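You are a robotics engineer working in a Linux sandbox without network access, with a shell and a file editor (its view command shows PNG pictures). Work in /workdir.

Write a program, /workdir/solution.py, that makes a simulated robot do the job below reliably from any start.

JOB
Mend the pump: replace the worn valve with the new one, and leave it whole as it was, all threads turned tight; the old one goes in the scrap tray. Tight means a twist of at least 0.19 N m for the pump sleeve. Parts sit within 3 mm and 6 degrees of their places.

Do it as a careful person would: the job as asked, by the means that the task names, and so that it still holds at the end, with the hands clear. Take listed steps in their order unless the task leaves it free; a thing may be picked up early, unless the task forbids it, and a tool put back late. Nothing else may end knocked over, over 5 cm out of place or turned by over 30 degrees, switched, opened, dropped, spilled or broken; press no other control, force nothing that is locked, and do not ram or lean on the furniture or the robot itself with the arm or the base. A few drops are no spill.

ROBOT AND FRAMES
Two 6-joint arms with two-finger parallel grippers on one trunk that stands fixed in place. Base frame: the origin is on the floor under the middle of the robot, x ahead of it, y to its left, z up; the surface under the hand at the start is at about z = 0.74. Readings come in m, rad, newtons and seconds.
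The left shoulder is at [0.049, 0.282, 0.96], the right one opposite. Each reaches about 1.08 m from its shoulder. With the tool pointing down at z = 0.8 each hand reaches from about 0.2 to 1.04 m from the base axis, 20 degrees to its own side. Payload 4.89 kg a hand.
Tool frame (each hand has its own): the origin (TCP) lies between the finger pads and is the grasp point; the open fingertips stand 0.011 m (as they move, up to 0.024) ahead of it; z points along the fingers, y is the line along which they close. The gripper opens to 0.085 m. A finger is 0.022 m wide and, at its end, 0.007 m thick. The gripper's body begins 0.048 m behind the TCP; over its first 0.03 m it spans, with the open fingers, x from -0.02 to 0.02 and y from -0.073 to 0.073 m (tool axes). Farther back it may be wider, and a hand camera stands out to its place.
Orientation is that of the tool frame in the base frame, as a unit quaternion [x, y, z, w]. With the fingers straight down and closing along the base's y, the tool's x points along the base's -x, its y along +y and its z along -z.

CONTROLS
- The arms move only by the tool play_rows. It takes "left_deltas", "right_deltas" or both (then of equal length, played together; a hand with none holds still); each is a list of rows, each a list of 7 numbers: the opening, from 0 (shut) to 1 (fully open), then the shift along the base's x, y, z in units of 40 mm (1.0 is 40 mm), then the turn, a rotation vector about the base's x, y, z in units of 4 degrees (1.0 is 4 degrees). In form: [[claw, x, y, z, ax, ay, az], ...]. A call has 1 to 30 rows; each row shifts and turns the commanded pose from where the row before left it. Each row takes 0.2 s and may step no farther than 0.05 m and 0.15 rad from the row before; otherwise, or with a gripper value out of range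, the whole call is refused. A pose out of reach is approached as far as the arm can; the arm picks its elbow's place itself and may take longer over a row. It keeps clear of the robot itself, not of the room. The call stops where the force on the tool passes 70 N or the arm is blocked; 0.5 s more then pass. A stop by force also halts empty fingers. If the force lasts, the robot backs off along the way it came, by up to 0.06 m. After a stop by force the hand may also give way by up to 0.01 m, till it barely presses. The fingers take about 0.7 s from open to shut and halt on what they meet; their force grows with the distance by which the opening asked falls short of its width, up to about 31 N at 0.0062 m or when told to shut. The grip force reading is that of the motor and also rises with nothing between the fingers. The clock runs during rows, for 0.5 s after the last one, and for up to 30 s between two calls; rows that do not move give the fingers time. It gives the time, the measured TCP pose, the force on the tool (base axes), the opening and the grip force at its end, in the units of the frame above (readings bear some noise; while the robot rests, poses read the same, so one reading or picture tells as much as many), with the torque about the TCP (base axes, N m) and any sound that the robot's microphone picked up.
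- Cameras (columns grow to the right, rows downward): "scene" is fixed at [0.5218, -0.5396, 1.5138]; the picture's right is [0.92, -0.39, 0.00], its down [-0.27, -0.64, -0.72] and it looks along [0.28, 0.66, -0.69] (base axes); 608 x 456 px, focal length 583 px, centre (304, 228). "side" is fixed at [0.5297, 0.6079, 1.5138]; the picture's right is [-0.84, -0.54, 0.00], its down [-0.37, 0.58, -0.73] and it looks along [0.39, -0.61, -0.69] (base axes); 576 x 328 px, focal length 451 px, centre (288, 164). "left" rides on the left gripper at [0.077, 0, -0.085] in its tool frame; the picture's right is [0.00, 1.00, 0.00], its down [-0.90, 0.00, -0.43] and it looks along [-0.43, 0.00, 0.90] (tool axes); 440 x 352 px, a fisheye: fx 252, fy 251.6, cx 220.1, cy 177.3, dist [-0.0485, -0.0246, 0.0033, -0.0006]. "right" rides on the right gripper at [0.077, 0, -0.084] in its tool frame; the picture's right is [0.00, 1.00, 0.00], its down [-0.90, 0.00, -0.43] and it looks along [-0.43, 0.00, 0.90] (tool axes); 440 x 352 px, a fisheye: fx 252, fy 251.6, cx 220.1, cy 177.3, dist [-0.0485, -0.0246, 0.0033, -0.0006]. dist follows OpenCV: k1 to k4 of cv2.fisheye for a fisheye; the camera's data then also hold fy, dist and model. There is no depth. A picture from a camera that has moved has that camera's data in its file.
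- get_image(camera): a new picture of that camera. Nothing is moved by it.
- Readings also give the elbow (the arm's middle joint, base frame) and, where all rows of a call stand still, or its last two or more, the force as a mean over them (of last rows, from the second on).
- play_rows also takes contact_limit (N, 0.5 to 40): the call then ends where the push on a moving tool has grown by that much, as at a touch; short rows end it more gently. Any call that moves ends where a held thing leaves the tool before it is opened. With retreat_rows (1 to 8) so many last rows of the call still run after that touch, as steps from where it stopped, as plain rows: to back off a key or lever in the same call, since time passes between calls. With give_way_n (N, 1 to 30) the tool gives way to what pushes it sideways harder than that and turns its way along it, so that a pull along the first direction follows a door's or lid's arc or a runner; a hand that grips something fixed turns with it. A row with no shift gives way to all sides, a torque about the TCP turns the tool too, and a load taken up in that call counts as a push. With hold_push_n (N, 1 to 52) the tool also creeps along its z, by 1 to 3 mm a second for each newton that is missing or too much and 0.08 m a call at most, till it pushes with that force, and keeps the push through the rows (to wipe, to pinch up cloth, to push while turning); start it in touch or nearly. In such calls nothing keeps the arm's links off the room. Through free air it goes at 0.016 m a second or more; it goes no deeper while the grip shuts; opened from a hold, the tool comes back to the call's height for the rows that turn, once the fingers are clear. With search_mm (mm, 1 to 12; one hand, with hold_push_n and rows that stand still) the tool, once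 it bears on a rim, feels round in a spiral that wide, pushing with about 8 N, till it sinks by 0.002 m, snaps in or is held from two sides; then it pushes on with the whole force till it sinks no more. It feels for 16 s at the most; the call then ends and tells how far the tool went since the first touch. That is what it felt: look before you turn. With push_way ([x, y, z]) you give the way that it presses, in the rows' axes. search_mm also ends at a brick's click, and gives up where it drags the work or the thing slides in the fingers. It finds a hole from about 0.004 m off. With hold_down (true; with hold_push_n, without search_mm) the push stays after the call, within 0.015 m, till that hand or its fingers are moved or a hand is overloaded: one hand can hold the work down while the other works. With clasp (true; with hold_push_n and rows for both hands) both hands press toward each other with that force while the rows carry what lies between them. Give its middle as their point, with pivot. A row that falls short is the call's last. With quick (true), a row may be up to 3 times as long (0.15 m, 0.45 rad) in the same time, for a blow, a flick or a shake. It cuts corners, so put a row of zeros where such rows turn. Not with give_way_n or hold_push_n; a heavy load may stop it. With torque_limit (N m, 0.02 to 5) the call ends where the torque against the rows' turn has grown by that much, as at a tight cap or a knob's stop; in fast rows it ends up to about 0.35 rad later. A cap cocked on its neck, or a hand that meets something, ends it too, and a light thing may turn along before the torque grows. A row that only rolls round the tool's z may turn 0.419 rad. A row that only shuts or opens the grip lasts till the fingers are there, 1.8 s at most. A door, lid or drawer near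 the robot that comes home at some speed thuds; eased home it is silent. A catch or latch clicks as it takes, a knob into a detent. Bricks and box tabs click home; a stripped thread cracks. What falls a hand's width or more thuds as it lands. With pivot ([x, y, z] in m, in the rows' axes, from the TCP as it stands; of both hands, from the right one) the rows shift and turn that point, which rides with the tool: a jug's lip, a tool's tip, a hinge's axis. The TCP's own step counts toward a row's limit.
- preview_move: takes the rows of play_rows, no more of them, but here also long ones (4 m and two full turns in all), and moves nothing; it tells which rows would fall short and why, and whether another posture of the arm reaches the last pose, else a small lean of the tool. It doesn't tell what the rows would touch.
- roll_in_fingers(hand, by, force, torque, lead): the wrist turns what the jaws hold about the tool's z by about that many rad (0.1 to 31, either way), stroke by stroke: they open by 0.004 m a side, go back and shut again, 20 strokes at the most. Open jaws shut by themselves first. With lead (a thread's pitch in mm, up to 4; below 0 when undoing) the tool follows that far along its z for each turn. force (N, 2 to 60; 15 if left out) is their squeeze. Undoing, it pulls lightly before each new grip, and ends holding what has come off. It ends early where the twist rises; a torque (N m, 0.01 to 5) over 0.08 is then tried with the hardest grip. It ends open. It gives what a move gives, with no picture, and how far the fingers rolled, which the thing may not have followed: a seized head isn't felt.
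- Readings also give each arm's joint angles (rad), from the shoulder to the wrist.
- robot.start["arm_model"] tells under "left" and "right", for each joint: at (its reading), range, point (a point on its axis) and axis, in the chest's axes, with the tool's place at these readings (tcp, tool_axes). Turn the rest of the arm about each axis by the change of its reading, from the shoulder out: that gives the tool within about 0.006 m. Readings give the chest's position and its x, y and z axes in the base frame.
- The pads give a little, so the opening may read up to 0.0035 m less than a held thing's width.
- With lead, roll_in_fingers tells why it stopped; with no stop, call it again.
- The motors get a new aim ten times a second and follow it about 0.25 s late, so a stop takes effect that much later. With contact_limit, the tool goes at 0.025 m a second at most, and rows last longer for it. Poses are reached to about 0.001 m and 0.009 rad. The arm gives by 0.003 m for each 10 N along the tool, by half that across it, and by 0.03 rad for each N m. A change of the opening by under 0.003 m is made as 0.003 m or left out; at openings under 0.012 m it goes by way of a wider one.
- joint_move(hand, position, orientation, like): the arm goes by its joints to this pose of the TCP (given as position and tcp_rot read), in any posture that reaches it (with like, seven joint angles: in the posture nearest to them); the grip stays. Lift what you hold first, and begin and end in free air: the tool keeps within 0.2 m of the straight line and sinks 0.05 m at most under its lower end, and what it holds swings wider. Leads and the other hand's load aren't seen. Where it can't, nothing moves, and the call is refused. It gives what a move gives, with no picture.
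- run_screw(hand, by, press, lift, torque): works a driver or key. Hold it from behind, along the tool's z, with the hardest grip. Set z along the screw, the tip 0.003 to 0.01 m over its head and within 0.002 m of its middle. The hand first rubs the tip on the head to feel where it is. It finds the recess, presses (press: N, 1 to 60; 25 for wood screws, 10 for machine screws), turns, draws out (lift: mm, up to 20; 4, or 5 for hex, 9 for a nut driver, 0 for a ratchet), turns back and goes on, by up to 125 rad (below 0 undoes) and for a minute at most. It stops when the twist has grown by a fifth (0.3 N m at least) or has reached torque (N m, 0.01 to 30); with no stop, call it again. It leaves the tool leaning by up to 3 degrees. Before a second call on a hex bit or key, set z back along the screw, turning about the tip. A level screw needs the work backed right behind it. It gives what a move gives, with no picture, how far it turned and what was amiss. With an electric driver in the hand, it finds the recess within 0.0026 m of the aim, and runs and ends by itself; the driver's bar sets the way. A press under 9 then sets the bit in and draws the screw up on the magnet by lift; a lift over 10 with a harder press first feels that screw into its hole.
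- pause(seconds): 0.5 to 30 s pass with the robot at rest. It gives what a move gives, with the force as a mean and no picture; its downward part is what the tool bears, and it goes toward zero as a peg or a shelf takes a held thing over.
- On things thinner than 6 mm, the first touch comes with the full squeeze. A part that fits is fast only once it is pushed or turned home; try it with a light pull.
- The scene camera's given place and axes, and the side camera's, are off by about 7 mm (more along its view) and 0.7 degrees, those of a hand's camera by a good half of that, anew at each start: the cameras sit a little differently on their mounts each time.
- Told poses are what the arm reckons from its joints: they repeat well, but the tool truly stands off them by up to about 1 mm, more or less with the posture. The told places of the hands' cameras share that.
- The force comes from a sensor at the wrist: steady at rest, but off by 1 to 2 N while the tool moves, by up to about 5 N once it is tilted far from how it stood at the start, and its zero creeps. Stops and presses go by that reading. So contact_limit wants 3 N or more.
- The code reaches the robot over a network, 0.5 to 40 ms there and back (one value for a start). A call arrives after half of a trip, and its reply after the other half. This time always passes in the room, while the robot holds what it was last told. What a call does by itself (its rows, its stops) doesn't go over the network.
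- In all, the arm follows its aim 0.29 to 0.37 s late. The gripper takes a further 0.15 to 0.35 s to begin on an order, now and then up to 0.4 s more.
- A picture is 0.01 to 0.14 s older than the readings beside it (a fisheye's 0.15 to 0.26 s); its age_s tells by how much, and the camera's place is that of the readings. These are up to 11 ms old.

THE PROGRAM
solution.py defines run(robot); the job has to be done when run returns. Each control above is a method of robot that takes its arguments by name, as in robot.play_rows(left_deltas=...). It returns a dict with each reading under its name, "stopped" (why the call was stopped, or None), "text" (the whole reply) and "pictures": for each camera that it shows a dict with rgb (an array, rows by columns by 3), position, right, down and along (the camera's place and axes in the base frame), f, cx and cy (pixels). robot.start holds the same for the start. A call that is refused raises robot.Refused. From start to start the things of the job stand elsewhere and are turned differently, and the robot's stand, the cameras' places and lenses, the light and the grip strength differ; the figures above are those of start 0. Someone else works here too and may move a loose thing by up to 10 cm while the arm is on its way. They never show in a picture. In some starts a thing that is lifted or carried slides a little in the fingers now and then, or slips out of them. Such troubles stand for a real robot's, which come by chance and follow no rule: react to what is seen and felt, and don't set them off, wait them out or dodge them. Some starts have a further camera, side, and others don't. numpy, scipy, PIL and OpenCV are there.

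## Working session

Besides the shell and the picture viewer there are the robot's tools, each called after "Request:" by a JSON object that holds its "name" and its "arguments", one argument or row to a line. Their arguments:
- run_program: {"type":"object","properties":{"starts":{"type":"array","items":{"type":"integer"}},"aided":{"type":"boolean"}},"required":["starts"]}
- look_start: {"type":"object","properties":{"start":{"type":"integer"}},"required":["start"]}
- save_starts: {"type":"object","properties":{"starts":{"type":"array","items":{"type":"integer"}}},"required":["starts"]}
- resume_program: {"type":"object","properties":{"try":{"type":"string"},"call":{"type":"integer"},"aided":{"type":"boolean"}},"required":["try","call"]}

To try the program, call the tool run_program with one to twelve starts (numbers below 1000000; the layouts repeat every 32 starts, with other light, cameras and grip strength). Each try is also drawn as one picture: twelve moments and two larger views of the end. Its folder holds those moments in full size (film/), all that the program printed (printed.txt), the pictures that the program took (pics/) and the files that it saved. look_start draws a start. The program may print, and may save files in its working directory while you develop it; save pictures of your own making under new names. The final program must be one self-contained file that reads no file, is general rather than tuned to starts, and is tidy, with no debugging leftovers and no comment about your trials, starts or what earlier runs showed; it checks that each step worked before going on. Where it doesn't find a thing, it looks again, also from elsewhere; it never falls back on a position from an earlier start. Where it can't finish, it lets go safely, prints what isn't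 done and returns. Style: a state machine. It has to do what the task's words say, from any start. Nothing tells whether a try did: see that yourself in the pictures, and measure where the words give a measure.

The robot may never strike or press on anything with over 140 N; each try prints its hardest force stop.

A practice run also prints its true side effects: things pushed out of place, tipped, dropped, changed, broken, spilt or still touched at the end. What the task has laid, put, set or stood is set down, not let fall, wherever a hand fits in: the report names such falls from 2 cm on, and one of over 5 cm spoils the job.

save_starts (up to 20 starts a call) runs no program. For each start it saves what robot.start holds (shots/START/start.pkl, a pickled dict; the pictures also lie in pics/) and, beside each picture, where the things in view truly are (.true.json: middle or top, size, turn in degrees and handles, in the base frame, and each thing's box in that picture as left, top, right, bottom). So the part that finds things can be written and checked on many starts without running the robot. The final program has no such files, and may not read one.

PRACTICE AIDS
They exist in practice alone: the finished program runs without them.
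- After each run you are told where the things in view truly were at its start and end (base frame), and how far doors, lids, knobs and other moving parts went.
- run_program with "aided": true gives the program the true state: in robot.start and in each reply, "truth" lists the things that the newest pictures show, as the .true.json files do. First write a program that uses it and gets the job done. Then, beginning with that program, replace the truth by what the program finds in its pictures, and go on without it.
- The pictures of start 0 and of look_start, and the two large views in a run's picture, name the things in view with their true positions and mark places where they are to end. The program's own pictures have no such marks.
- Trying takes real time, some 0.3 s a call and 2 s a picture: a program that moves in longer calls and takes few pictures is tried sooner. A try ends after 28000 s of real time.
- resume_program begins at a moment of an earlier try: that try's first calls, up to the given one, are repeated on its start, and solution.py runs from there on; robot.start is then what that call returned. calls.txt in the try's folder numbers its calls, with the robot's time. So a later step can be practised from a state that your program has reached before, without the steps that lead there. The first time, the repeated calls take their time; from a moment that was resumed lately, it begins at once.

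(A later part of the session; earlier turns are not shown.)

```bash
cd /workdir && cat src/job.py
```

```text
# ------------------------------------------------------------------ the job

ASSEMBLY = [NEW, GUIDE, BELLOWS, PLUNGER, SLEEVE]
THREAD_LENGTH = 0.006
TIGHTENING_TWIST, PROOF_TWIST = 0.5, 0.3
MOST_TRIES = 8


class Job:
    """The state machine. Each state is a method that returns the next one."""

    def __init__(self, robot):
        self.robot, self.bench = robot, Bench()
        self.arms = [Arm(robot, side) for side in ("left", "right")]
        self.arm = self.main_arm = None
        self.part = self.goal = self.next_stop = None
        self.views, self.last_seen, self.tries, self.attempt = [], {}, Counter(), 0
        self.sound = 0          # how many of the parts in the pump, from the lowest up, are right and felt to be seated
        self.proud = 0.0        # how far the topmost one stands over its seat
        self.misfits, self.tight = Counter(), False
        self.trouble = None

    def run(self):
        state = self.survey
        while state:
            key = state.__name__, self.part, self.goal
            self.tries[key] += 1
            self.attempt = self.tries[key] - 1
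            if self.attempt >= MOST_TRIES and state != self.choose:
                self.trouble = self.trouble or f"the step '{state.__name__}' kept failing"
                state = self.give_up
            try:
                state = state()
            except (Setback, self.robot.Refused) as trouble:
                self.trouble, state = str(trouble), self.recover

    # ---- looking

    def survey(self):
        """Find the pump, the tray and the leaflet, from new places at each try."""
        lookouts = [(0, 0, 0), (0.2, -0.12, 0), (0.1, 0.08, 0.7), (0.2, -0.1, -0.7)]
        ahead, aside, yaw = lookouts[self.attempt % len(lookouts)]
        for arm in self.arms:
            if self.bench.pump is None:
                arm.go(arm.pose.raised(arm.rest.place[2] - arm.place[2]))
            arm.travel(Pose(arm.rest.place + [ahead, aside * arm.sign, 0], yaw * arm.sign, arm.rest.lean), self.bench)
        views = [arm.look() for arm in self.arms]
        views += [View(self.robot.get_image(camera=name)["pictures"][name])
                  for name in ("scene", "side") if name in self.robot.start["pictures"]]
        for view in views:
            self.bench.note_bare(view)
        self.views += views
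        self.bench.find_furniture(self.views)
        if self.bench.pump is None or not self.bench.tray or (not self.bench.leaflet and self.attempt < 2):
            return self.survey
        self.main_arm = min(self.arms, key=lambda arm: apart(arm.base, self.bench.pump))
        return self.measure

    def measure(self):
        """Look at the pump from several sides, for its axis and for the camera's own error."""
        bench = self.bench
        self.use(self.main_arm)
        knob = UP * (KNOB_FOOT + KNOB.height)
        offset = 0.3 * self.attempt * (-1) ** self.attempt
        views = [self.look_at(bench.pump + knob, 0.25, offset)]
        poses = bench.pump * [1, 1, 0] + grid(*[np.arange(-0.06, 0.061, 0.006)] * 2, [0])
        body = best_pose(views, BODY, PUMP_LOOKS, poses, 0.006, 0, 2.8)
        if not body:
            return self.survey
        bench.pump = body.place
        views += [self.look_at(bench.pump + knob, 0.15, yaw + offset, lean)
                  for yaw, lean in ((1.6, 0), (0, -0.3), (-1.6, 0), (0, 0))]
        if not bench.measure_pump(views, self.arm):
            return self.measure
        bench.find_furniture(self.views + views, keep_pump=True)
        self.last_seen[NEW] = bench.pump
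        return self.choose

    def use(self, arm):
        """Work with this arm, the other one out of the way."""
        for other in self.arms:
            if other is not arm and apart(other.place, other.rest.place) > 0.03:
                other.travel(other.rest, self.bench)
        self.arm = arm

    def viewpoint(self, arm, point, distance, yaw, lean):
        """The clear pose, nearest to this yaw and lean, that has a point in the middle of the hand's picture."""
        choices = sorted(((y, l) for y in YAWS for l in LEANS), key=lambda c: abs(c[0] - yaw) + 2 * abs(c[1] - lean))
        solids = self.bench.obstacles()
        for choice in choices:
            pose = Pose(point, *choice)
            pose = pose.shifted(-pose.axes @ (CAMERA_PLACE + distance * CAMERA_WAY))
            if pose.place[2] > TABLE_Z + 0.1 and arm.room(pose, FULL_OPENING, solids) > 0.02:
                return pose
        return None

    def look_at(self, point, distance, yaw=0.0, lean=0.0):
        for arm in [self.arm] if self.arm.held else sorted(self.arms, key=lambda arm: arm is not self.main_arm):
            for farther in (0, 0.06, 0.15):
                pose = self.viewpoint(arm, point, distance + farther, yaw, lean)
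                if pose:
                    self.use(arm)
                    arm.travel(pose, self.bench, None if arm.held else FULL_OPENING)
                    return self.look()
        raise Setback("no hand can look at that place")

    def look(self):
        """A picture from the working hand; other parts that it shows to have gone are forgotten."""
        view = self.arm.look()
        self.bench.note_bare(view)
        for part in self.bench.gone(view):
            if part is not self.part:
                self.forget(part)
        return view

    def forget(self, part):
        self.last_seen[part] = self.bench.loose.pop(part).middle

    def search(self):
        """Find a part that isn't where it should be, in widening rounds."""
        part, bench = self.part, self.bench
        centre = np.array([*self.last_seen[part][:2], TABLE_Z])
        places = [(centre, 0.0), (centre, 1.6), (centre, -1.6)]
        places += [(point, 0.0) for radius in (0.25, 0.5) for point in centre + ring(radius, 0, 6) if bench.on_table(point)]
        for point, yaw in places:
            if not any(self.viewpoint(arm, point, 0.34, yaw, 0.0) for arm in self.arms):
                continue
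            for middle in bench.strays(self.look_at(point, 0.34, yaw + 0.4 * self.attempt), part)[:2]:
                views = [self.look_at(middle, 0.19, side) for side in (1.3 * (-1) ** self.attempt, 0.0)]
                if bench.identify(views, part, middle):
                    return self.choose
        self.trouble = f"the {part.name} wasn't found"
        return self.search if self.attempt < 1 else self.give_up

    # ---- deciding

    def choose(self):
        """Work out from the bench's model what comes next."""
        bench = self.bench
        self.trouble = None
        for part in [WORN] + ASSEMBLY:
            if part not in bench.stack and part not in bench.loose:
                self.part, self.goal = part, None
                return self.search
        for part, solid in bench.loose.items():
            if not (bench.scrapped() if part is WORN else solid.standing):
                self.part, self.goal = part, "tray" if part is WORN else "aside"
                return self.pick_up
        if len(bench.stack) > self.sound:
            self.part = bench.stack[-1]
            self.goal = "tray" if self.part is WORN else "aside"
            return self.take_off
        if len(bench.stack) < len(ASSEMBLY):
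            self.part, self.goal = ASSEMBLY[len(bench.stack)], "pump"
            return self.pick_up
        self.part, self.goal = SLEEVE, None
        return self.inspect if self.tight else self.tighten

    def destination(self, arm, in_hand, width, goal):
        """The hand's pose for leaving the part at a goal, or None if this hold doesn't allow it.

        Once the part is in the hand, less room will do than was asked for in planning.
        """
        bench, part = self.bench, self.part
        release = partial(release_pose, arm, bench, part, in_hand, width, MARGINS + (0.0,) * bool(arm.held))
        if goal == "pump":
            return release([bench.seated(part).place]) if arm is self.main_arm else None
        if goal == "tray":
            inward = unit((arm.base - bench.tray.place) * [1, 1, 0])
            spots = [bench.tray.place + UP * TRAY_FLOOR + near * inward for near in ((0, 0.01, 0.02) if arm.held else (0,))]
        else:
            spots = bench.free_spots(self.main_arm, part)
        return release(spots, part.lying_tilt, (0.0, 0.25)) if goal == "on its side" else release(spots, 0.0, (0.0, 0.17, 0.33))

    def plan(self, solid, leans=LEANS):
        """An arm and a grip that bring the part to its goal or, failing that, nearer to it."""
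        part = self.part
        goals = [self.goal] + ["aside"] * (self.goal != "aside") + ["on its side"] * (not solid.standing)
        arms = sorted(self.arms, key=lambda arm: arm is not self.main_arm)
        for arm, goal in product(arms, goals):
            tried = set()
            for grip in grips(arm, self.bench, part, solid, leans):
                in_hand = solid.at((solid.place - grip.place) @ grip.axes, grip.axes.T @ solid.axes)
                pitch = round(np.arctan2(in_hand.axis[0], in_hand.axis[2]), 2)
                if pitch not in tried and self.destination(arm, in_hand, part.hold(solid)[1], goal):
                    self.use(arm)
                    self.next_stop = goal
                    return grip
                tried.add(pitch)
        raise Setback(f"no grip on the {part.name} is in reach")

    # ---- taking

    def take_off(self):
        """Lift the topmost part out of the pump, unscrewing it first if it is the sleeve."""
        bench, part = self.bench, self.part
        solid = part.solid.at(bench.seated(part).place + UP * self.proud)
        grip = self.plan(solid, [0.0] if part is SLEEVE else LEANS)
        arm = self.arm
        arm.travel(grip.raised(HOVER), bench, part.width + 0.025)
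        self.look()
        if not arm.move(grip, 0.025, contact_limit=2 * TOUCH) or not arm.take(part, solid):
            arm.withdraw()
            return self.check_seat
        if part is SLEEVE:
            self.unscrew(grip, solid)
        self.proud = 0.0
        bench.stack.pop()
        self.last_seen[part] = bench.pump
        foot = (arm.place + arm.axes @ arm.in_hand.place)[2]
        lifted = Pose(np.array([*grip.place[:2], arm.place[2] + bench.stack_top() + 0.018 - foot]), arm.pose.yaw, grip.lean)
        arm.go(lifted, 0.05)
        return self.set_down

    def unscrew(self, grip, solid):
        arm = self.arm
        self.tight = False
        if not any("come off" in arm.roll(-20, 1.0) for _ in range(2)) or abs(arm.width - SLEEVE.width) > 0.003:
            raise Setback("the sleeve didn't come off its thread")
        arm.opening = 0.0
        arm.note_hold(SLEEVE, solid.at(arm.place + UP * (solid.place - grip.place)))

    def pick_up(self):
        """Take a loose part, looking on the way down and before the grip, since it may get moved."""
        bench, part = self.bench, self.part
        planned = bench.loose[part]
        grip = self.plan(planned)
        arm = self.arm
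        arm.travel(grip.raised(HOVER), bench, part.hold(planned)[1] + 0.025)
        for height, slack in ((HOVER, 0.006), (0, 0.003)):
            if not height and not arm.move(grip, 0.025, contact_limit=2 * TOUCH):
                self.forget(part)
                raise Setback(f"the hand met something on its way to the {part.name}")
            if not bench.track(self.look(), part):
                self.forget(part)
                return self.recover
            found = bench.loose[part]
            if apart(found.middle, planned.middle) > slack:
                return self.recover
            grip, planned = grip.shifted((found.middle - planned.middle) * [1, 1, 0]), found
        self.forget(part)
        if not arm.take(part, found):
            raise Setback(f"the fingers missed the {part.name}")
        arm.go(arm.pose.raised(0.03), 0.05)
        return self.put_in if self.next_stop == "pump" else self.set_down

    # ---- leaving

    def set_down(self):
        """Set the held part on the table or in the tray, by feel, and see that it stays there."""
        bench, part, arm = self.bench, self.part, self.arm
        pose = self.destination(arm, arm.in_hand, arm.held_width, self.next_stop)
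        if not pose:
            raise Setback(f"there is no place for the {part.name}")
        arm.travel(pose.raised(HOVER), bench)
        if self.next_stop == "tray" and not self.tray_waits(pose):
            return self.set_down
        arm.go(pose.raised(0.025))
        touch = arm.feel_down(pose, 0.01)
        if touch is None or touch > 0.015:
            if touch is not None:
                bench.avoid.append(pose.place + pose.axes @ arm.in_hand.middle)
            raise Setback(f"the {part.name} didn't meet the ground where it should")
        spot = pose.place + pose.axes @ arm.in_hand.middle
        spot[2] = bench.ground_height(spot)
        bench.loose[part] = part.resting(spot)
        arm.withdraw()
        if self.next_stop == "on its side" or not bench.track(self.look(), part):
            self.forget(part)
        return self.choose

    def tray_waits(self, pose):
        """Look for the tray from over it; tell whether the held part would still land well inside."""
        bench, arm = self.bench, self.arm
        if not bench.find_tray(self.look()) and not bench.find_tray(self.look_at(bench.tray.place, 0.3)):
            raise Setback("the tray isn't to be seen")
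        return bench.in_tray(pose.place + pose.axes @ arm.in_hand.middle, 0.02) and apart(arm.place, pose.place) < 0.005

    def put_in(self):
        """Lower the held part into the pump until it bears on its seat."""
        bench, part, arm = self.bench, self.part, self.arm
        pose = self.destination(arm, arm.in_hand, arm.held_width, "pump")
        if not pose:
            raise Setback(f"the {part.name} can't be brought into the pump as it is held")
        entry = bench.stack_top() - bench.seated(part).place[2]
        if part is SLEEVE:
            pose, entry = pose.raised(THREAD_LENGTH), entry - THREAD_LENGTH
        arm.travel(pose.raised(entry + 0.02), bench)
        arm.go(pose.raised(entry + 0.006), 0.03)
        touch = arm.feel_down(pose)
        for _ in range(3):
            if touch is None or touch < 0.0015 or not arm.feel_round():
                break
            pose = pose.shifted((arm.place - pose.place) * [1, 1, 0])
            touch = arm.feel_down(pose)
        if touch is None or touch > 0.005:
            self.note_misfit()
            arm.go(pose.raised(entry + 0.02), 0.03)
            raise Setback(f"the {part.name} doesn't go into the pump")
        bench.stack.append(part)
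        if part is SLEEVE:
            return self.screw_on
        arm.withdraw()
        return self.check_seat

    def screw_on(self):
        """Turn the sleeve down its thread, then prove with the wrist's sensor that it is tight."""
        arm = self.arm
        if any("twist" in arm.roll(20, TIGHTENING_TWIST) for _ in range(2)):
            self.tight = arm.wring(TIGHTENING_TWIST) > PROOF_TWIST
        arm.withdraw()
        return self.check_seat

    # ---- checking

    def check_seat(self):
        """Feel for the top of the part that should be topmost in the pump."""
        bench, part = self.bench, self.part
        self.use(self.main_arm)
        arm, top = self.arm, bench.seated(part).place + UP * (part.height + fingertip(part.rim))
        yaw = next((yaw for yaw in YAWS if arm.room(Pose(top + UP * 0.03, yaw), part.rim, bench.obstacles()) > 0.005), 0.0)
        pose = Pose(top, yaw)
        arm.travel(pose.raised(np.clip(arm.place[2] - top[2], 0.035, 0.09)), bench, part.rim)
        arm.set_opening(part.rim)
        touch = arm.feel_down(pose, 0.004)
        arm.go(pose.raised(HOVER + (touch or 0)))
        self.proud = touch if touch and touch > 0.002 else 0.0
        if touch is None:
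            self.last_seen[bench.stack.pop()] = bench.pump
            self.sound = min(self.sound, len(bench.stack))
        elif self.proud:
            self.note_misfit()
        elif bench.stack == ASSEMBLY[:self.sound + 1]:
            self.sound += 1
        return self.choose

    def note_misfit(self):
        """The part doesn't seat. Every second time, the one below it is doubted too."""
        self.misfits[self.part] += 1
        below = ASSEMBLY.index(self.part) if self.part is not WORN else 0
        self.sound = np.clip(below - (self.misfits[self.part] % 2 == 0), 0, self.sound)

    def tighten(self):
        """Bring the hand round the sleeve again, which sits in its place but isn't proven tight."""
        bench = self.bench
        self.use(self.main_arm)
        grip = next(grips(self.arm, bench, SLEEVE, bench.seated(SLEEVE), [0.0]), None)
        if not grip:
            raise Setback("the sleeve is out of reach")
        self.arm.travel(grip.raised(HOVER), bench, FULL_OPENING)
        if not self.arm.move(grip, 0.025, contact_limit=2 * TOUCH):
            raise Setback("the hand met something on its way to the sleeve")
        return self.screw_on

    def inspect(self):
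        """See that the worn valve still lies in the tray, then take the hands away."""
        bench = self.bench
        self.part = WORN
        view = self.look_at(bench.tray.place, 0.22)
        bench.find_tray(view)
        if not bench.track(view, WORN) or not bench.scrapped():
            self.forget(WORN)
            return self.choose
        self.use(None)
        print("The pump is mended: the new valve is in, the sleeve is tight and the worn valve lies in the tray.")
        return None

    # ---- setbacks

    def recover(self):
        """Get the hand clear, with what it may still hold set aside, and think again."""
        bench, part, arm = self.bench, self.part, self.arm
        if bench.spout is None:
            return self.survey
        arm.wait()
        if arm.held:
            arm.go(arm.pose.raised(0.03), 0.05)
            self.next_stop = "aside"
            return self.set_down
        dropped = arm.opening == 0 and part not in bench.stack and part not in bench.loose
        arm.withdraw()
        if dropped:
            self.last_seen[part] = arm.place
            if apart(arm.place, bench.pump) < 0.04 and ASSEMBLY[len(bench.stack)].seat == part.seat:
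                bench.stack.append(part)
                return self.check_seat
        return self.choose

    def give_up(self):
        """Let go safely, take the hands away and tell what is left undone."""
        try:
            if self.arm and self.arm.held:
                self.arm.move(self.arm.pose.raised(TABLE_Z - self.arm.place[2]), 0.02, contact_limit=TOUCH)
                self.arm.withdraw()
            self.use(None)
        except (Setback, self.robot.Refused):
            pass
        missing = [part.name for part in ASSEMBLY if part not in self.bench.stack]
        undone = ["the worn valve isn't in the tray"] * (not self.bench.scrapped()) + [f"the {name} isn't in the pump" for name in missing]
        undone += ["the sleeve isn't proven tight"] * (not self.tight)
        print(f"Stopped, because {self.trouble}. Not done: {'; '.join(undone) or 'the last look'}.")
        return None


def run(robot):
    Job(robot).run()
```

```bash
cd /workdir && python3 dev/build.py && wc -l solution.py && cat dev/build.py dev/trace.py dev/drop.py dev/sum.sh dev/u.py dev/ed.py
```

```text
1289 solution.py
import sys
files=['src/core.py','src/bench.py','src/arm.py','src/job.py']
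import os
s=''.join(open(f).read() for f in files if os.path.exists(f))
open('dev/sol.py','w').write(s)
for extra in sys.argv[1:]: s+='\n\n'+open(extra).read()
if os.path.exists('src/job.py'): open('solution.py','w').write(s)
# ---- development tracing (not part of the final program)
import pickle, time, traceback
_log = open('log.txt', 'w'); _LOG = []; _T = {}
def L(*a): _log.write(' '.join(str(x) for x in a) + '\n'); _log.flush()
def mm(v): return np.round(np.asarray(v, float) * 1000, 1).tolist()
def _wrap(cls, name, after):
    f = getattr(cls, name)
    def g(self, *a, **k):
        try: r = f(self, *a, **k)
        except Exception as e:
            L('  !!', name, repr(e)); raise
        after(self, r, *a, **k); return r
    g.__name__ = name; setattr(cls, name, g)
def _state(name):
    f = getattr(Job, name)
    def g(self):
        _T['job'] = self; _T['state'] = name
        if name != 'choose': L('== %s %s %s t=%.0f call %d' % (name, self.part and self.part.name, self.goal, _T.get('t', 0), _T.get('n', 0)))
        try: return f(self)
        except Exception as e:
            L('  !!', repr(e))
            if not isinstance(e, Setback): L(traceback.format_exc())
            raise
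    g.__name__ = name; setattr(Job, name, g)
for _n in 'survey measure search choose take_off pick_up set_down put_in screw_on check_seat tighten inspect recover give_up probe_pump reseat'.split():
    if hasattr(Job, _n): _state(_n)
def _truth(name):
    t = _T.get(name); return t and t['centre']
class _Robot:
    def __init__(s, r): s._r = r; s.start = r.start; s.Refused = r.Refused
    def __getattr__(s, n):
        def call(**k):
            _T['n'] = _T.get('n', 0) + 1
            r = getattr(s._r, n)(**k)
            _T['t'] = r.get('time_s', _T.get('t', 0)); _T['reply'] = r
            for t in r.get('truth', []):
                if 'centre' in t: _T[t['name']] = t
            if r.get('stopped') and 'as much as was asked' not in r['stopped']: L('   stop:', n, r['stopped'][:150])
            snd = [x for x in ('thud', 'click', 'crack') if x in r.get('text', '')]
            if snd: L('   sound', snd)
            if n == 'get_image':
                j = _T.get('job'); a = j and next((a for a in j.arms if a.side == k['camera']), None)
                _LOG.append(dict(state=_T.get('state'), part=j and j.part and j.part.name, cam=r['pictures'][k['camera']], truth=r.get('truth'), n=_T['n'],
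                                 arm=a and dict(place=a.place, axes=a.axes, width=a.width, mount=a.mount)))
            return r
        return call
def _cmp(s, name):
    t = _truth(name)
    return 'at %s tilt %.0f az %.0f' % (np.round(s.middle, 4).tolist(), np.degrees(s.tilt), np.degrees(s.azimuth)) + (' err %s truetilt %s' % (mm(s.middle - t), _T[name]['tilt']) if t else '')
_wrap(Bench, 'measure_pump', lambda b, r, v, a: L('   pump', r, np.round(b.pump, 4), 'mount', mm(a.mount), 'err', _truth('pump sleeve') and mm(b.pump - _truth('pump sleeve'))[:2]))
_wrap(Bench, 'track', lambda b, r, v, p: L('   track', r, _cmp(b.loose[p], p.name)))
_wrap(Bench, 'identify', lambda b, r, v, p, m: L('   identify', r, np.round(m, 3), r and _cmp(b.loose[p], p.name)))
_wrap(Bench, 'find_tray', lambda b, r, v: L('   tray', r, np.round(b.tray.place, 3), _truth('scrap tray')))
_wrap(Bench, 'find_furniture', lambda b, r, *a, **k: L('   furniture', b.pump, b.tray and np.round(b.tray.place, 3), b.leaflet and (np.round(b.leaflet.place, 3), round(np.degrees(np.arctan2(b.leaflet.axes[1, 0], b.leaflet.axes[0, 0])))), _truth('pump leaflet')))
_wrap(Job, 'plan', lambda j, r, *a: L('   plan', j.arm.side, j.next_stop, np.round(r.place, 3), 'yaw %.0f lean %.0f' % (np.degrees(r.yaw), np.degrees(r.lean))))
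_wrap(Arm, 'take', lambda a, r, p, s: L('   take', r, a.width, r and mm(a.in_hand.place), 'y', mm((s.place - a.place) @ a.axes)[1]))
_wrap(Arm, 'feel_down', lambda a, r, p, *x: L('   feel', r if r is None else mm(r), 'off', mm(a.place - p.place)[:2], 'F', _T['reply'][a.side + '_wrist_force'], 'w', a.width, 'yaw %.0f lean %.0f' % (np.degrees(p.yaw), np.degrees(p.lean)), _truth(_T['job'].part.name)))
_wrap(Arm, 'roll', lambda a, r, *x: L('   roll', np.round(a.place, 4), 'yaw %.0f' % np.degrees(a.pose.yaw), a.width))
_run = run
def run(robot):
    t = time.time()
    try: _run(_Robot(robot))
    finally:
        L('END t=%.0f calls %d real %.0f' % (_T.get('t', 0), _T.get('n', 0), time.time() - t)); pickle.dump(_LOG, open('log.pkl', 'wb'))
_wrap(Arm, 'wring', lambda a, r, *x: L('   wring', round(r, 2), _T.get('pump sleeve', {}).get('yaw')))
_wrap(Arm, 'feel_round', lambda a, r: L('   round', r, np.round(a.place, 4)))
def _dump(j, **k):
    b = j.bench; S = lambda s: s and (s.place, s.axes)
    d = dict(pump=b.pump, furn={n: S(getattr(b, n)) for n in ('plate', 'spout', 'tray', 'leaflet')}, stack=[p.name for p in b.stack],
             loose={p.name: S(s) for p, s in b.loose.items()}, bare=b.seen_bare, part=j.part and j.part.name, goal=j.goal,
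             arms=[dict(side=a.side, base=a.base, pose=(a.pose.place, a.pose.yaw, a.pose.lean), held=a.held and a.held.name, in_hand=S(a.in_hand), width=a.width, opening=a.opening, held_width=a.held_width) for a in j.arms], **k)
    pickle.dump(d, open('fail_%d.pkl' % _T['n'], 'wb'))
_travel = Arm.travel
def _travel2(a, goal, bench, opening=None):
    try: return _travel(a, goal, bench, opening)
    except Setback as e:
        if 'no clear' in str(e): _dump(_T['job'], side=a.side, to=(goal.place, goal.yaw, goal.lean), opening=opening)
        raise
Arm.travel = _travel2
_plan = Job.plan
def _plan2(j, *a):
    try: return _plan(j, *a)
    except Setback as e: _dump(j); raise
Job.plan = _plan2
# dev only: lets a part fall on purpose, to practise the recovery
import random, os
_play = Arm.play
_D = {}
def _scenario(robot):
    seed = int(robot.start['pictures']['scene']['rgb'].astype(int).sum())
    r = random.Random(seed + SALT)
    _D.update(part=r.choice(DROP_PARTS), mode=r.choice(DROP_MODES), r=r, left=DROP_TIMES)
    L('SCENARIO', _D['part'].name, _D['mode'])
def _let_go(a):
    _D['left'] -= 1
    L('   DROP at', np.round(a.place, 3), 'call', _T['n'])
    k = a.side + '_deltas'
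    a.robot.play_rows(**{k: [[min(1, a.width / .085 + .3), 0, 0, 0, 0, 0, 0]] * 2})
    a.robot.pause(seconds=1.5)
    a.wait(3)
_go = Arm.go
def go(a, goal, speed=None):
    if not _D: _scenario(a.robot)
    st = _T.get('state'); r = _D['r']; mode = _D['mode']; j = _T['job']
    if _D['left'] and a.held is _D['part'] and not _D.get('busy'):
        far = apart(a.place, goal.place) > 0.05
        frac = lambda k: Pose(a.place + k * (goal.place - a.place), a.pose.yaw + k * (goal.yaw - a.pose.yaw), a.pose.lean + k * (goal.lean - a.pose.lean))
        if mode == 'lift' and st in ('take_off',) or mode == 'lift' and st == 'pick_up' and a.held is NEW:
            _go(a, frac(r.uniform(.3, 1)), speed); _let_go(a)
        if mode == 'carry' and far and st in ('set_down', 'put_in') and (st == 'put_in' or r.random() < .5):
            _go(a, frac(r.uniform(0.05, .95)), speed); _let_go(a)
        if mode == 'edge' and far and st == 'put_in':
            _go(a, frac(1 - r.uniform(0.002, .03) / apart(a.place, goal.place)), speed); _let_go(a)
        if mode in ('tilt', 'flip') and far and (st == 'set_down' or a.held is NEW):
            _go(a, goal if st == 'set_down' else frac(0.1), speed)
            for yaw in r.sample(list(YAWS), len(YAWS)):
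                p = Pose(a.place + UP * r.uniform(0, .04), yaw, -1.15)
                if a.room(p, a.width, j.bench.obstacles()) > 0.02:
                    _D['busy'] = True
                    try: a.travel(p, j.bench)
                    except Setback: continue
                    finally: _D['busy'] = False
                    _let_go(a)
    return _go(a, goal, speed)
Arm.go = go
if EARLY:
    _ch = Job.choose
    def choose(self):
        s = _ch(self); p = _D.get('part')
        if _D and not _D['left'] and (p in self.bench.stack[:self.sound] or p is WORN and self.bench.scrapped() or EARLY > 1 and p in self.bench.loose and self.bench.loose[p].standing):
            L('RECOVERED', _T.get(p.name)); return None
        return s
    Job.choose = choose
#!/bin/bash
# usage: sum.sh NNN [pattern]
for d in /workdir/runs/$1_*; do echo "--- $(basename $d)"; grep -E "${2:-SCENARIO|DROP|!!|False|round|wring|sound|END|identify|RECOVERED|Traceback|give_up}" $d/log.txt | cut -c1-${3:-150} | uniq -c | sed 's/^ *1 //' | head -${4:-30}; done
import sys,pickle,time,glob,json; sys.path[:0]=['dev']
from sol import *
from types import SimpleNamespace as NS
np.set_printoptions(linewidth=200,suppress=True,precision=2)
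PARTS={p.name:p for p in [WORN]+ASSEMBLY}
def load(run): return pickle.load(open(f'runs/{run}/log.pkl','rb'))
def view(l): return View(l['cam'],l['arm'] and NS(**l['arm']))
def tr(l,name): return next((t for t in l['truth'] or [] if t['name']==name and 'centre' in t),None)
def zoom(v,solid,half=45,sc=4,pts=None,centre=None):
    c=np.rint(v.project(solid.middle if centre is None else centre)).astype(int); x0,y0=c-half
    ys,xs=np.mgrid[0:2*half*sc,0:2*half*sc]; px=np.stack([(xs+.5)/sc-.5+x0,(ys+.5)/sc-.5+y0],-1).astype(np.float32)
    im=cv2.remap(v.rgb,px,None,cv2.INTER_CUBIC); im=(255*(im.clip(0,255)/255)**0.7).astype(np.uint8)
    if solid is not None:
        m=(solid.miss(v.eye,v.rays(px[::2,::2].reshape(-1,2)),5)<0).reshape(half*sc,half*sc).astype(np.uint8); e=np.argwhere(m>cv2.erode(m,np.ones((2,2))))*2
        im[e[::2,0],e[::2,1]]=(255,0,255)
    if pts is not None and len(pts):
        for u in (v.project(v.eye+pts@v.axes)-[x0,y0]+.5)*sc-.5:
            if 0<=u.min() and u.max()<2*half*sc-1: im[int(round(u[1])),int(round(u[0]))]=(255,255,0)
    return im
def save(ims,n,f='view/m.png'):
    h=max(i.shape[0] for i in ims); w=max(i.shape[1] for i in ims)
    W=np.zeros((h*((len(ims)+n-1)//n),w*n,3),np.uint8)
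    for k,i in enumerate(ims): W[k//n*h:k//n*h+i.shape[0],k%n*w:k%n*w+i.shape[1]]=i
    cv2.imwrite(f,W[...,::-1])
def restore(f):
    d=pickle.load(open(f,'rb')); st=pickle.load(open('shots/0/start.pkl','rb')); j=Job(NS(start=st)); b=j.bench
    b.pump=d['pump']; b.seen_bare=d['bare']; b.stack=[PARTS[n] for n in d['stack']]; b.loose={PARTS[n]:PARTS[n].solid.at(*s) for n,s in d['loose'].items()}
    for n,s in d['furn'].items(): setattr(b,n,s and globals()[n.upper()].at(*s))
    for a,e in zip(j.arms,d['arms']):
        a.base=e['base']; a.pose=Pose(*e['pose']); a.place,a.axes=a.pose.place,a.pose.axes; a.held=PARTS.get(e['held']); a.in_hand=a.held and a.held.solid.at(*e['in_hand']); a.width=e['width']; a.opening=e['opening']; a.held_width=e['held_width']
        if a.side==d.get('side'): j.arm=a
    j.main_arm=min(j.arms,key=lambda a:apart(a.base,b.pump)); j.part=PARTS.get(d['part']); j.goal=d['goal']
    return j,d
class F:
    def __init__(s,n): s.p=f'/workdir/src/{n}.py'; s.s=open(s.p).read()
    def rep(s,a,b):
        assert s.s.count(a)==1,(s.s.count(a),a); s.s=s.s.replace(a,b); s.save()
    def between(s,a,b,new):
        i=s.s.index(a); j=s.s.index(b,i); s.s=s.s[:i]+new+s.s[j:]; s.save()
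    def save(s): open(s.p,'w').write(s.s)
core,bench,arm,job=map(F,('core','bench','arm','job'))
```

Request:
{"name": "run_program", "arguments": {
  "starts": [128,129,130,131,133,134]
}}

```text
start 128: the program ran to its end; ended at 547 s after 293 calls; force stops 0; side effects: none; picture: runs/022_start128/film.png
truly, at the start (base frame, m): new valve middle [0.954, 0.072, 0.757], turned 80.0 degrees; pump plunger middle [0.79, 0.1, 0.875], turned -90.0 degrees; pump sleeve middle [0.79, 0.1, 0.842], turned -90.0 degrees; scrap tray top [0.724, -0.129, 0.744], turned -38.0 degrees; scrap tray middle [0.724, -0.129, 0.751], turned -38.0 degrees
truly, at the end (base frame, m): new valve middle [0.79, 0.1, 0.828], turned 110.0 degrees; pump plunger middle [0.791, 0.1, 0.875], turned -92.0 degrees; pump sleeve middle [0.79, 0.1, 0.842], turned 106.0 degrees; worn valve middle [0.728, -0.13, 0.761], turned -77.0 degrees; scrap tray top [0.724, -0.129, 0.744], turned -38.0 degrees
The pump is mended: the new valve is in, the sleeve is tight and the worn valve lies in the tray.

start 129: the program ran to its end; ended at 502 s after 272 calls; force stops 0; side effects: none; picture: runs/022_start129/film.png
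truly, at the start (base frame, m): new valve middle [0.905, 0.194, 0.757], turned -59.0 degrees; pump plunger middle [0.79, 0.2, 0.875], turned -90.0 degrees; pump sleeve middle [0.79, 0.2, 0.842], turned -90.0 degrees; scrap tray top [0.716, -0.038, 0.744], turned -73.0 degrees
truly, at the end (base frame, m): new valve middle [0.79, 0.201, 0.828], turned -58.0 degrees; pump plunger middle [0.79, 0.201, 0.875], turned -91.0 degrees; pump sleeve middle [0.79, 0.2, 0.842], turned 121.0 degrees; worn valve middle [0.718, -0.042, 0.761], turned -90.0 degrees; scrap tray top [0.716, -0.038, 0.744], turned -73.0 degrees
The pump is mended: the new valve is in, the sleeve is tight and the worn valve lies in the tray.

start 130: the program ran to its end; ended at 526 s after 274 calls; force stops 0; side effects: none; picture: runs/022_start130/film.png
truly, at the start (base frame, m): new valve middle [0.894, 0.008, 0.757], turned -131.0 degrees; pump plunger middle [0.79, 0.1, 0.875], turned -90.0 degrees; pump sleeve middle [0.79, 0.1, 0.842], turned -90.0 degrees; scrap tray top [0.708, -0.167, 0.744], turned -151.0 degrees; scrap tray middle [0.708, -0.167, 0.751], turned -151.0 degrees
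truly, at the end (base frame, m): new valve middle [0.79, 0.099, 0.828], turned -131.0 degrees; pump plunger middle [0.79, 0.1, 0.875], turned -90.0 degrees; pump sleeve middle [0.79, 0.1, 0.842], turned -91.0 degrees; worn valve middle [0.734, -0.169, 0.761], turned -91.0 degrees; scrap tray top [0.708, -0.167, 0.744], turned -151.0 degrees
The pump is mended: the new valve is in, the sleeve is tight and the worn valve lies in the tray.

start 131: the program ran to its end; ended at 520 s after 273 calls; force stops 0; side effects: none; picture: runs/022_start131/film.png
truly, at the start (base frame, m): new valve middle [0.868, 0.222, 0.757], turned -117.0 degrees; pump plunger middle [0.74, 0.2, 0.875], turned -90.0 degrees; pump sleeve middle [0.74, 0.2, 0.842], turned -90.0 degrees; scrap tray top [0.792, -0.101, 0.744], turned 0.0 degrees; scrap tray middle [0.792, -0.101, 0.751], turned 0.0 degrees
truly, at the end (base frame, m): new valve middle [0.74, 0.199, 0.828], turned -118.0 degrees; pump plunger middle [0.74, 0.199, 0.875], turned -89.0 degrees; pump sleeve middle [0.74, 0.2, 0.842], turned -90.0 degrees; worn valve middle [0.794, -0.104, 0.761], turned -90.0 degrees; scrap tray top [0.792, -0.101, 0.744], turned 0.0 degrees
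The pump is mended: the new valve is in, the sleeve is tight and the worn valve lies in the tray.

start 133: the program ran to its end; ended at 564 s after 304 calls; force stops 0; side effects: none; picture: runs/022_start133/film.png
truly, at the start (base frame, m): new valve middle [0.834, 0.038, 0.757], turned -4.0 degrees; pump plunger middle [0.89, 0.15, 0.875], turned -90.0 degrees; pump sleeve middle [0.89, 0.15, 0.842], turned -90.0 degrees; scrap tray top [0.861, -0.089, 0.744], turned -80.0 degrees
truly, at the end (base frame, m): new valve middle [0.89, 0.15, 0.828], turned -5.0 degrees; pump plunger middle [0.89, 0.15, 0.875], turned -90.0 degrees; pump sleeve middle [0.89, 0.15, 0.842], turned -91.0 degrees; worn valve middle [0.865, -0.083, 0.761], turned -90.0 degrees; scrap tray top [0.861, -0.089, 0.744], turned -80.0 degrees
The pump is mended: the new valve is in, the sleeve is tight and the worn valve lies in the tray.

start 134: the program ran to its end; ended at 520 s after 267 calls; force stops 0; side effects: none; picture: runs/022_start134/film.png
truly, at the start (base frame, m): new valve middle [0.791, 0.147, 0.757], turned 50.0 degrees; pump plunger middle [0.84, 0.25, 0.875], turned -90.0 degrees; pump sleeve middle [0.84, 0.25, 0.842], turned -90.0 degrees; scrap tray top [0.823, 0.042, 0.744], turned -169.0 degrees
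truly, at the end (base frame, m): new valve middle [0.839, 0.25, 0.828], turned -10.0 degrees; pump plunger middle [0.84, 0.25, 0.875], turned -90.0 degrees; pump sleeve middle [0.84, 0.25, 0.842], turned -90.0 degrees; worn valve middle [0.822, 0.038, 0.761], turned -74.0 degrees; scrap tray top [0.823, 0.042, 0.744], turned -169.0 degrees
The pump is mended: the new valve is in, the sleeve is tight and the worn valve lies in the tray.
```

View /workdir/runs/022_start133/film.png

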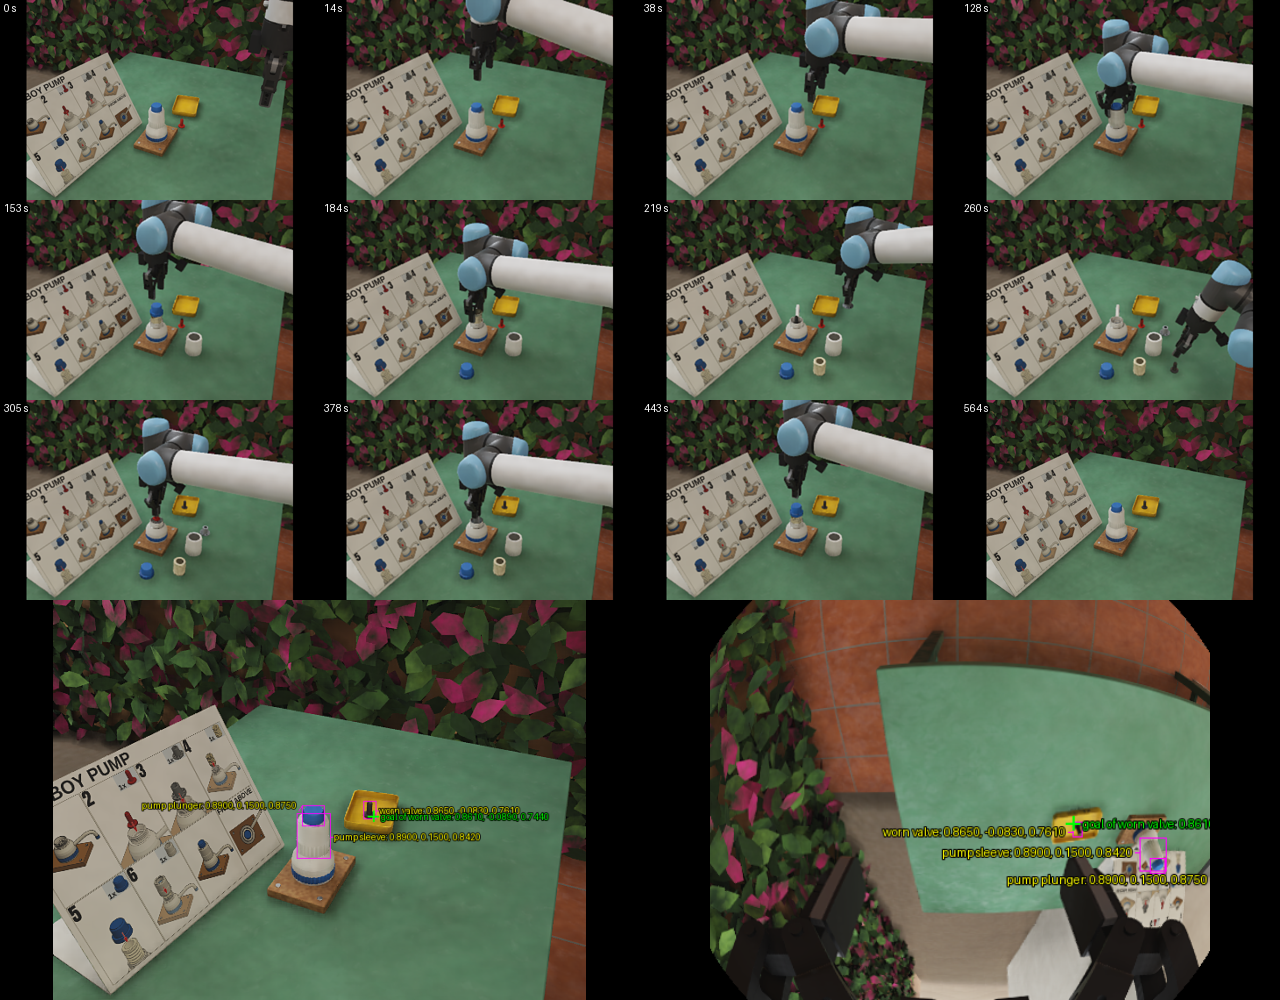

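```bash
cd /workdir && cp solution.py dev/fallback_022.py && ls runs/022_start133 runs/018_start114 && cat runs/018_start114/log.txt | cut -c1-200 | tail -70
```

```text
runs/018_start114:
calls.txt
fail_126.pkl
fail_129.pkl
fail_132.pkl
fail_135.pkl
fail_138.pkl
fail_141.pkl
fail_143.pkl
fail_145.pkl
film
film.png
log.pkl
log.txt
pics
printed.txt
solution.py

runs/022_start133:
calls.txt
film
film.png
pics
printed.txt
solution.py
== survey None None t=0 call 0
SCENARIO valve guide tilt
   furniture [ 0.8075 -0.305   0.74  ] [ 0.834 -0.134  0.74 ] (array([ 0.59 , -0.342,  0.74 ]), 92) [0.583, -0.326, 0.873]
== measure None None t=9 call 10
   pump True [ 0.8106 -0.3003  0.74  ] mount [1.2, -0.7, -3.6, 7.3, -9.1, -1.0] err [0.6, -0.3]
   furniture [ 0.81058175 -0.30028209  0.74      ] [ 0.847 -0.122  0.74 ] (array([ 0.59 , -0.342,  0.74 ]), 92) [0.583, -0.326, 0.873]
== search new valve None t=32 call 25
   identify False [ 0.745 -0.246  0.751] False
   identify True [ 0.74  -0.228  0.751] at [0.7398, -0.2247, 0.757] tilt 0 az 0 err [0.8, -0.7, 0.0] truetilt 0
== take_off pump sleeve aside t=57 call 45
   plan right aside [ 0.811 -0.3    0.861] yaw 0 lean 0
   take True 0.056 [-0.1, -0.0, 50.0] y -0.8
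   stop: roll_in_fingers it has come off its thread and is still held
   roll [ 0.8103 -0.2995  0.8746] yaw 150 0.056
== set_down pump sleeve aside t=138 call 55
   feel 1.3 off [0.5, 0.1] F [0.6, -0.2, 0.9] w 0.056 yaw 0 lean -0 [0.88, -0.46, 0.772]
   track True at [0.8801, -0.4605, 0.771] tilt 0 az -180 err [0.1, -0.5, -0.0] truetilt 0
== take_off pump plunger aside t=156 call 67
   plan right aside [ 0.808 -0.3    0.898] yaw 0 lean -10
   take True 0.0364 [4.6, -0.0, 39.9] y -0.6
== set_down pump plunger aside t=169 call 76
   feel -0.0 off [0.1, -0.1] F [0.8, -0.3, 0.1] w 0.0364 yaw 15 lean -10 [0.839, -0.6, 0.757]
   track True at [0.8395, -0.6009, 0.757] tilt 0 az -0 err [0.5, -0.9, 0.0] truetilt 0
== take_off pump bellows aside t=186 call 88
   plan right aside [ 0.808 -0.3    0.861] yaw 0 lean -10
   take True 0.038 [3.9, 0.0, 41.2] y 0.0
== set_down pump bellows aside t=200 call 97
   feel 0.1 off [-0.3, -0.2] F [0.0, -0.3, 1.6] w 0.038 yaw 165 lean -10 [0.73, 0.01, 0.763]
   track False at [0.73, 0.01, 0.763] tilt 0 az 0 err [0.0, 0.0, 0.0] truetilt 0
== search pump bellows None t=219 call 109
  !! Setback('no hand can look at that place')
== recover pump bellows None t=228 call 114
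== search pump bellows None t=231 call 117
   identify True [0.735 0.012 0.755] at [0.7309, 0.009, 0.763] tilt 0 az -0 err [0.9, -1.0, 0.0] truetilt 0
== take_off valve guide aside t=240 call 126
  !! plan Setback('no grip on the valve guide is in reach')
  !! Setback('no grip on the valve guide is in reach')
== recover valve guide aside t=240 call 126
== take_off valve guide aside t=246 call 129
  !! plan Setback('no grip on the valve guide is in reach')
  !! Setback('no grip on the valve guide is in reach')
== recover valve guide aside t=246 call 129
== take_off valve guide aside t=252 call 132
  !! plan Setback('no grip on the valve guide is in reach')
  !! Setback('no grip on the valve guide is in reach')
== recover valve guide aside t=252 call 132
== take_off valve guide aside t=257 call 135
  !! plan Setback('no grip on the valve guide is in reach')
  !! Setback('no grip on the valve guide is in reach')
== recover valve guide aside t=257 call 135
== take_off valve guide aside t=262 call 138
  !! plan Setback('no grip on the valve guide is in reach')
  !! Setback('no grip on the valve guide is in reach')
== recover valve guide aside t=262 call 138
== take_off valve guide aside t=268 call 141
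  !! plan Setback('no grip on the valve guide is in reach')
  !! Setback('no grip on the valve guide is in reach')
== recover valve guide aside t=268 call 141
== take_off valve guide aside t=272 call 143
  !! plan Setback('no grip on the valve guide is in reach')
  !! Setback('no grip on the valve guide is in reach')
== recover valve guide aside t=272 call 143
== take_off valve guide aside t=276 call 145
  !! plan Setback('no grip on the valve guide is in reach')
  !! Setback('no grip on the valve guide is in reach')
== recover valve guide aside t=276 call 145
== give_up valve guide aside t=281 call 147
END t=284 calls 148 real 210
```

```bash
cd /workdir && dev/sum.sh 016 "roll |wring" 120 8 | head -70; cat runs/022_start128/calls.txt | grep -n roll | cut -c1-250
```

```text
--- 016_start100
   roll [0.7402 0.2501 0.8731] yaw 150 0.056
   roll [0.74   0.25   0.8625] yaw -18 0.0697
   wring 0.77 -90.0
--- 016_start101
   roll [0.8915 0.1495 0.874 ] yaw 140 0.056
   roll [0.8908 0.15   0.8635] yaw -27 0.0696
   wring 0.8 -90.0
--- 016_start102
   roll [0.84   0.2495 0.8744] yaw 150 0.0561
   roll [0.8401 0.2495 0.8634] yaw -18 0.0696
   wring 0.89 -91.0
--- 016_start111
   roll [0.8402 0.15   0.8742] yaw 140 0.0559
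   roll [0.8392 0.15   0.8646] yaw -33 0.0691
   wring 0.63 -91.0
--- 016_start113
   roll [0.7908 0.0995 0.8744] yaw 139 0.0561
   roll [0.7907 0.1002 0.8605] yaw -21 0.07
   wring 0.58 -91.0
--- 016_start114
   roll [ 0.8106 -0.2999  0.8744] yaw 149 0.056
--- 016_start115
   roll [0.7903 0.1009 0.8748] yaw 140 0.056
   roll [0.791  0.1009 0.861 ] yaw -18 0.0692
   wring 0.67 -96.0
--- 016_start117
   roll [0.7902 0.0497 0.8739] yaw 130 0.0561
   roll [0.79   0.0493 0.8627] yaw -13 0.0691
   wring 1.08 -91.0
--- 016_start120
   roll [0.74   0.1494 0.8738] yaw 140 0.0561
   roll [0.7399 0.1489 0.8636] yaw -16 0.0695
   wring 0.73 -92.0
--- 016_start97
   roll [0.7896 0.1998 0.8739] yaw 139 0.056
   roll [0.7889 0.2002 0.8617] yaw -34 0.0705
   wring 0.78 -91.0
--- 016_start98
   roll [0.7901 0.0998 0.8736] yaw 139 0.0559
   roll [0.79   0.1002 0.8624] yaw -14 0.0692
   wring 1.19 -91.0
--- 016_start99
   roll [0.7403 0.2002 0.8736] yaw 140 0.056
   roll [0.7402 0.1998 0.8618] yaw -32 0.07
   wring 0.74 -90.0
44:44 124.2 s roll_in_fingers
278:278 524.4 s roll_in_fingers
```

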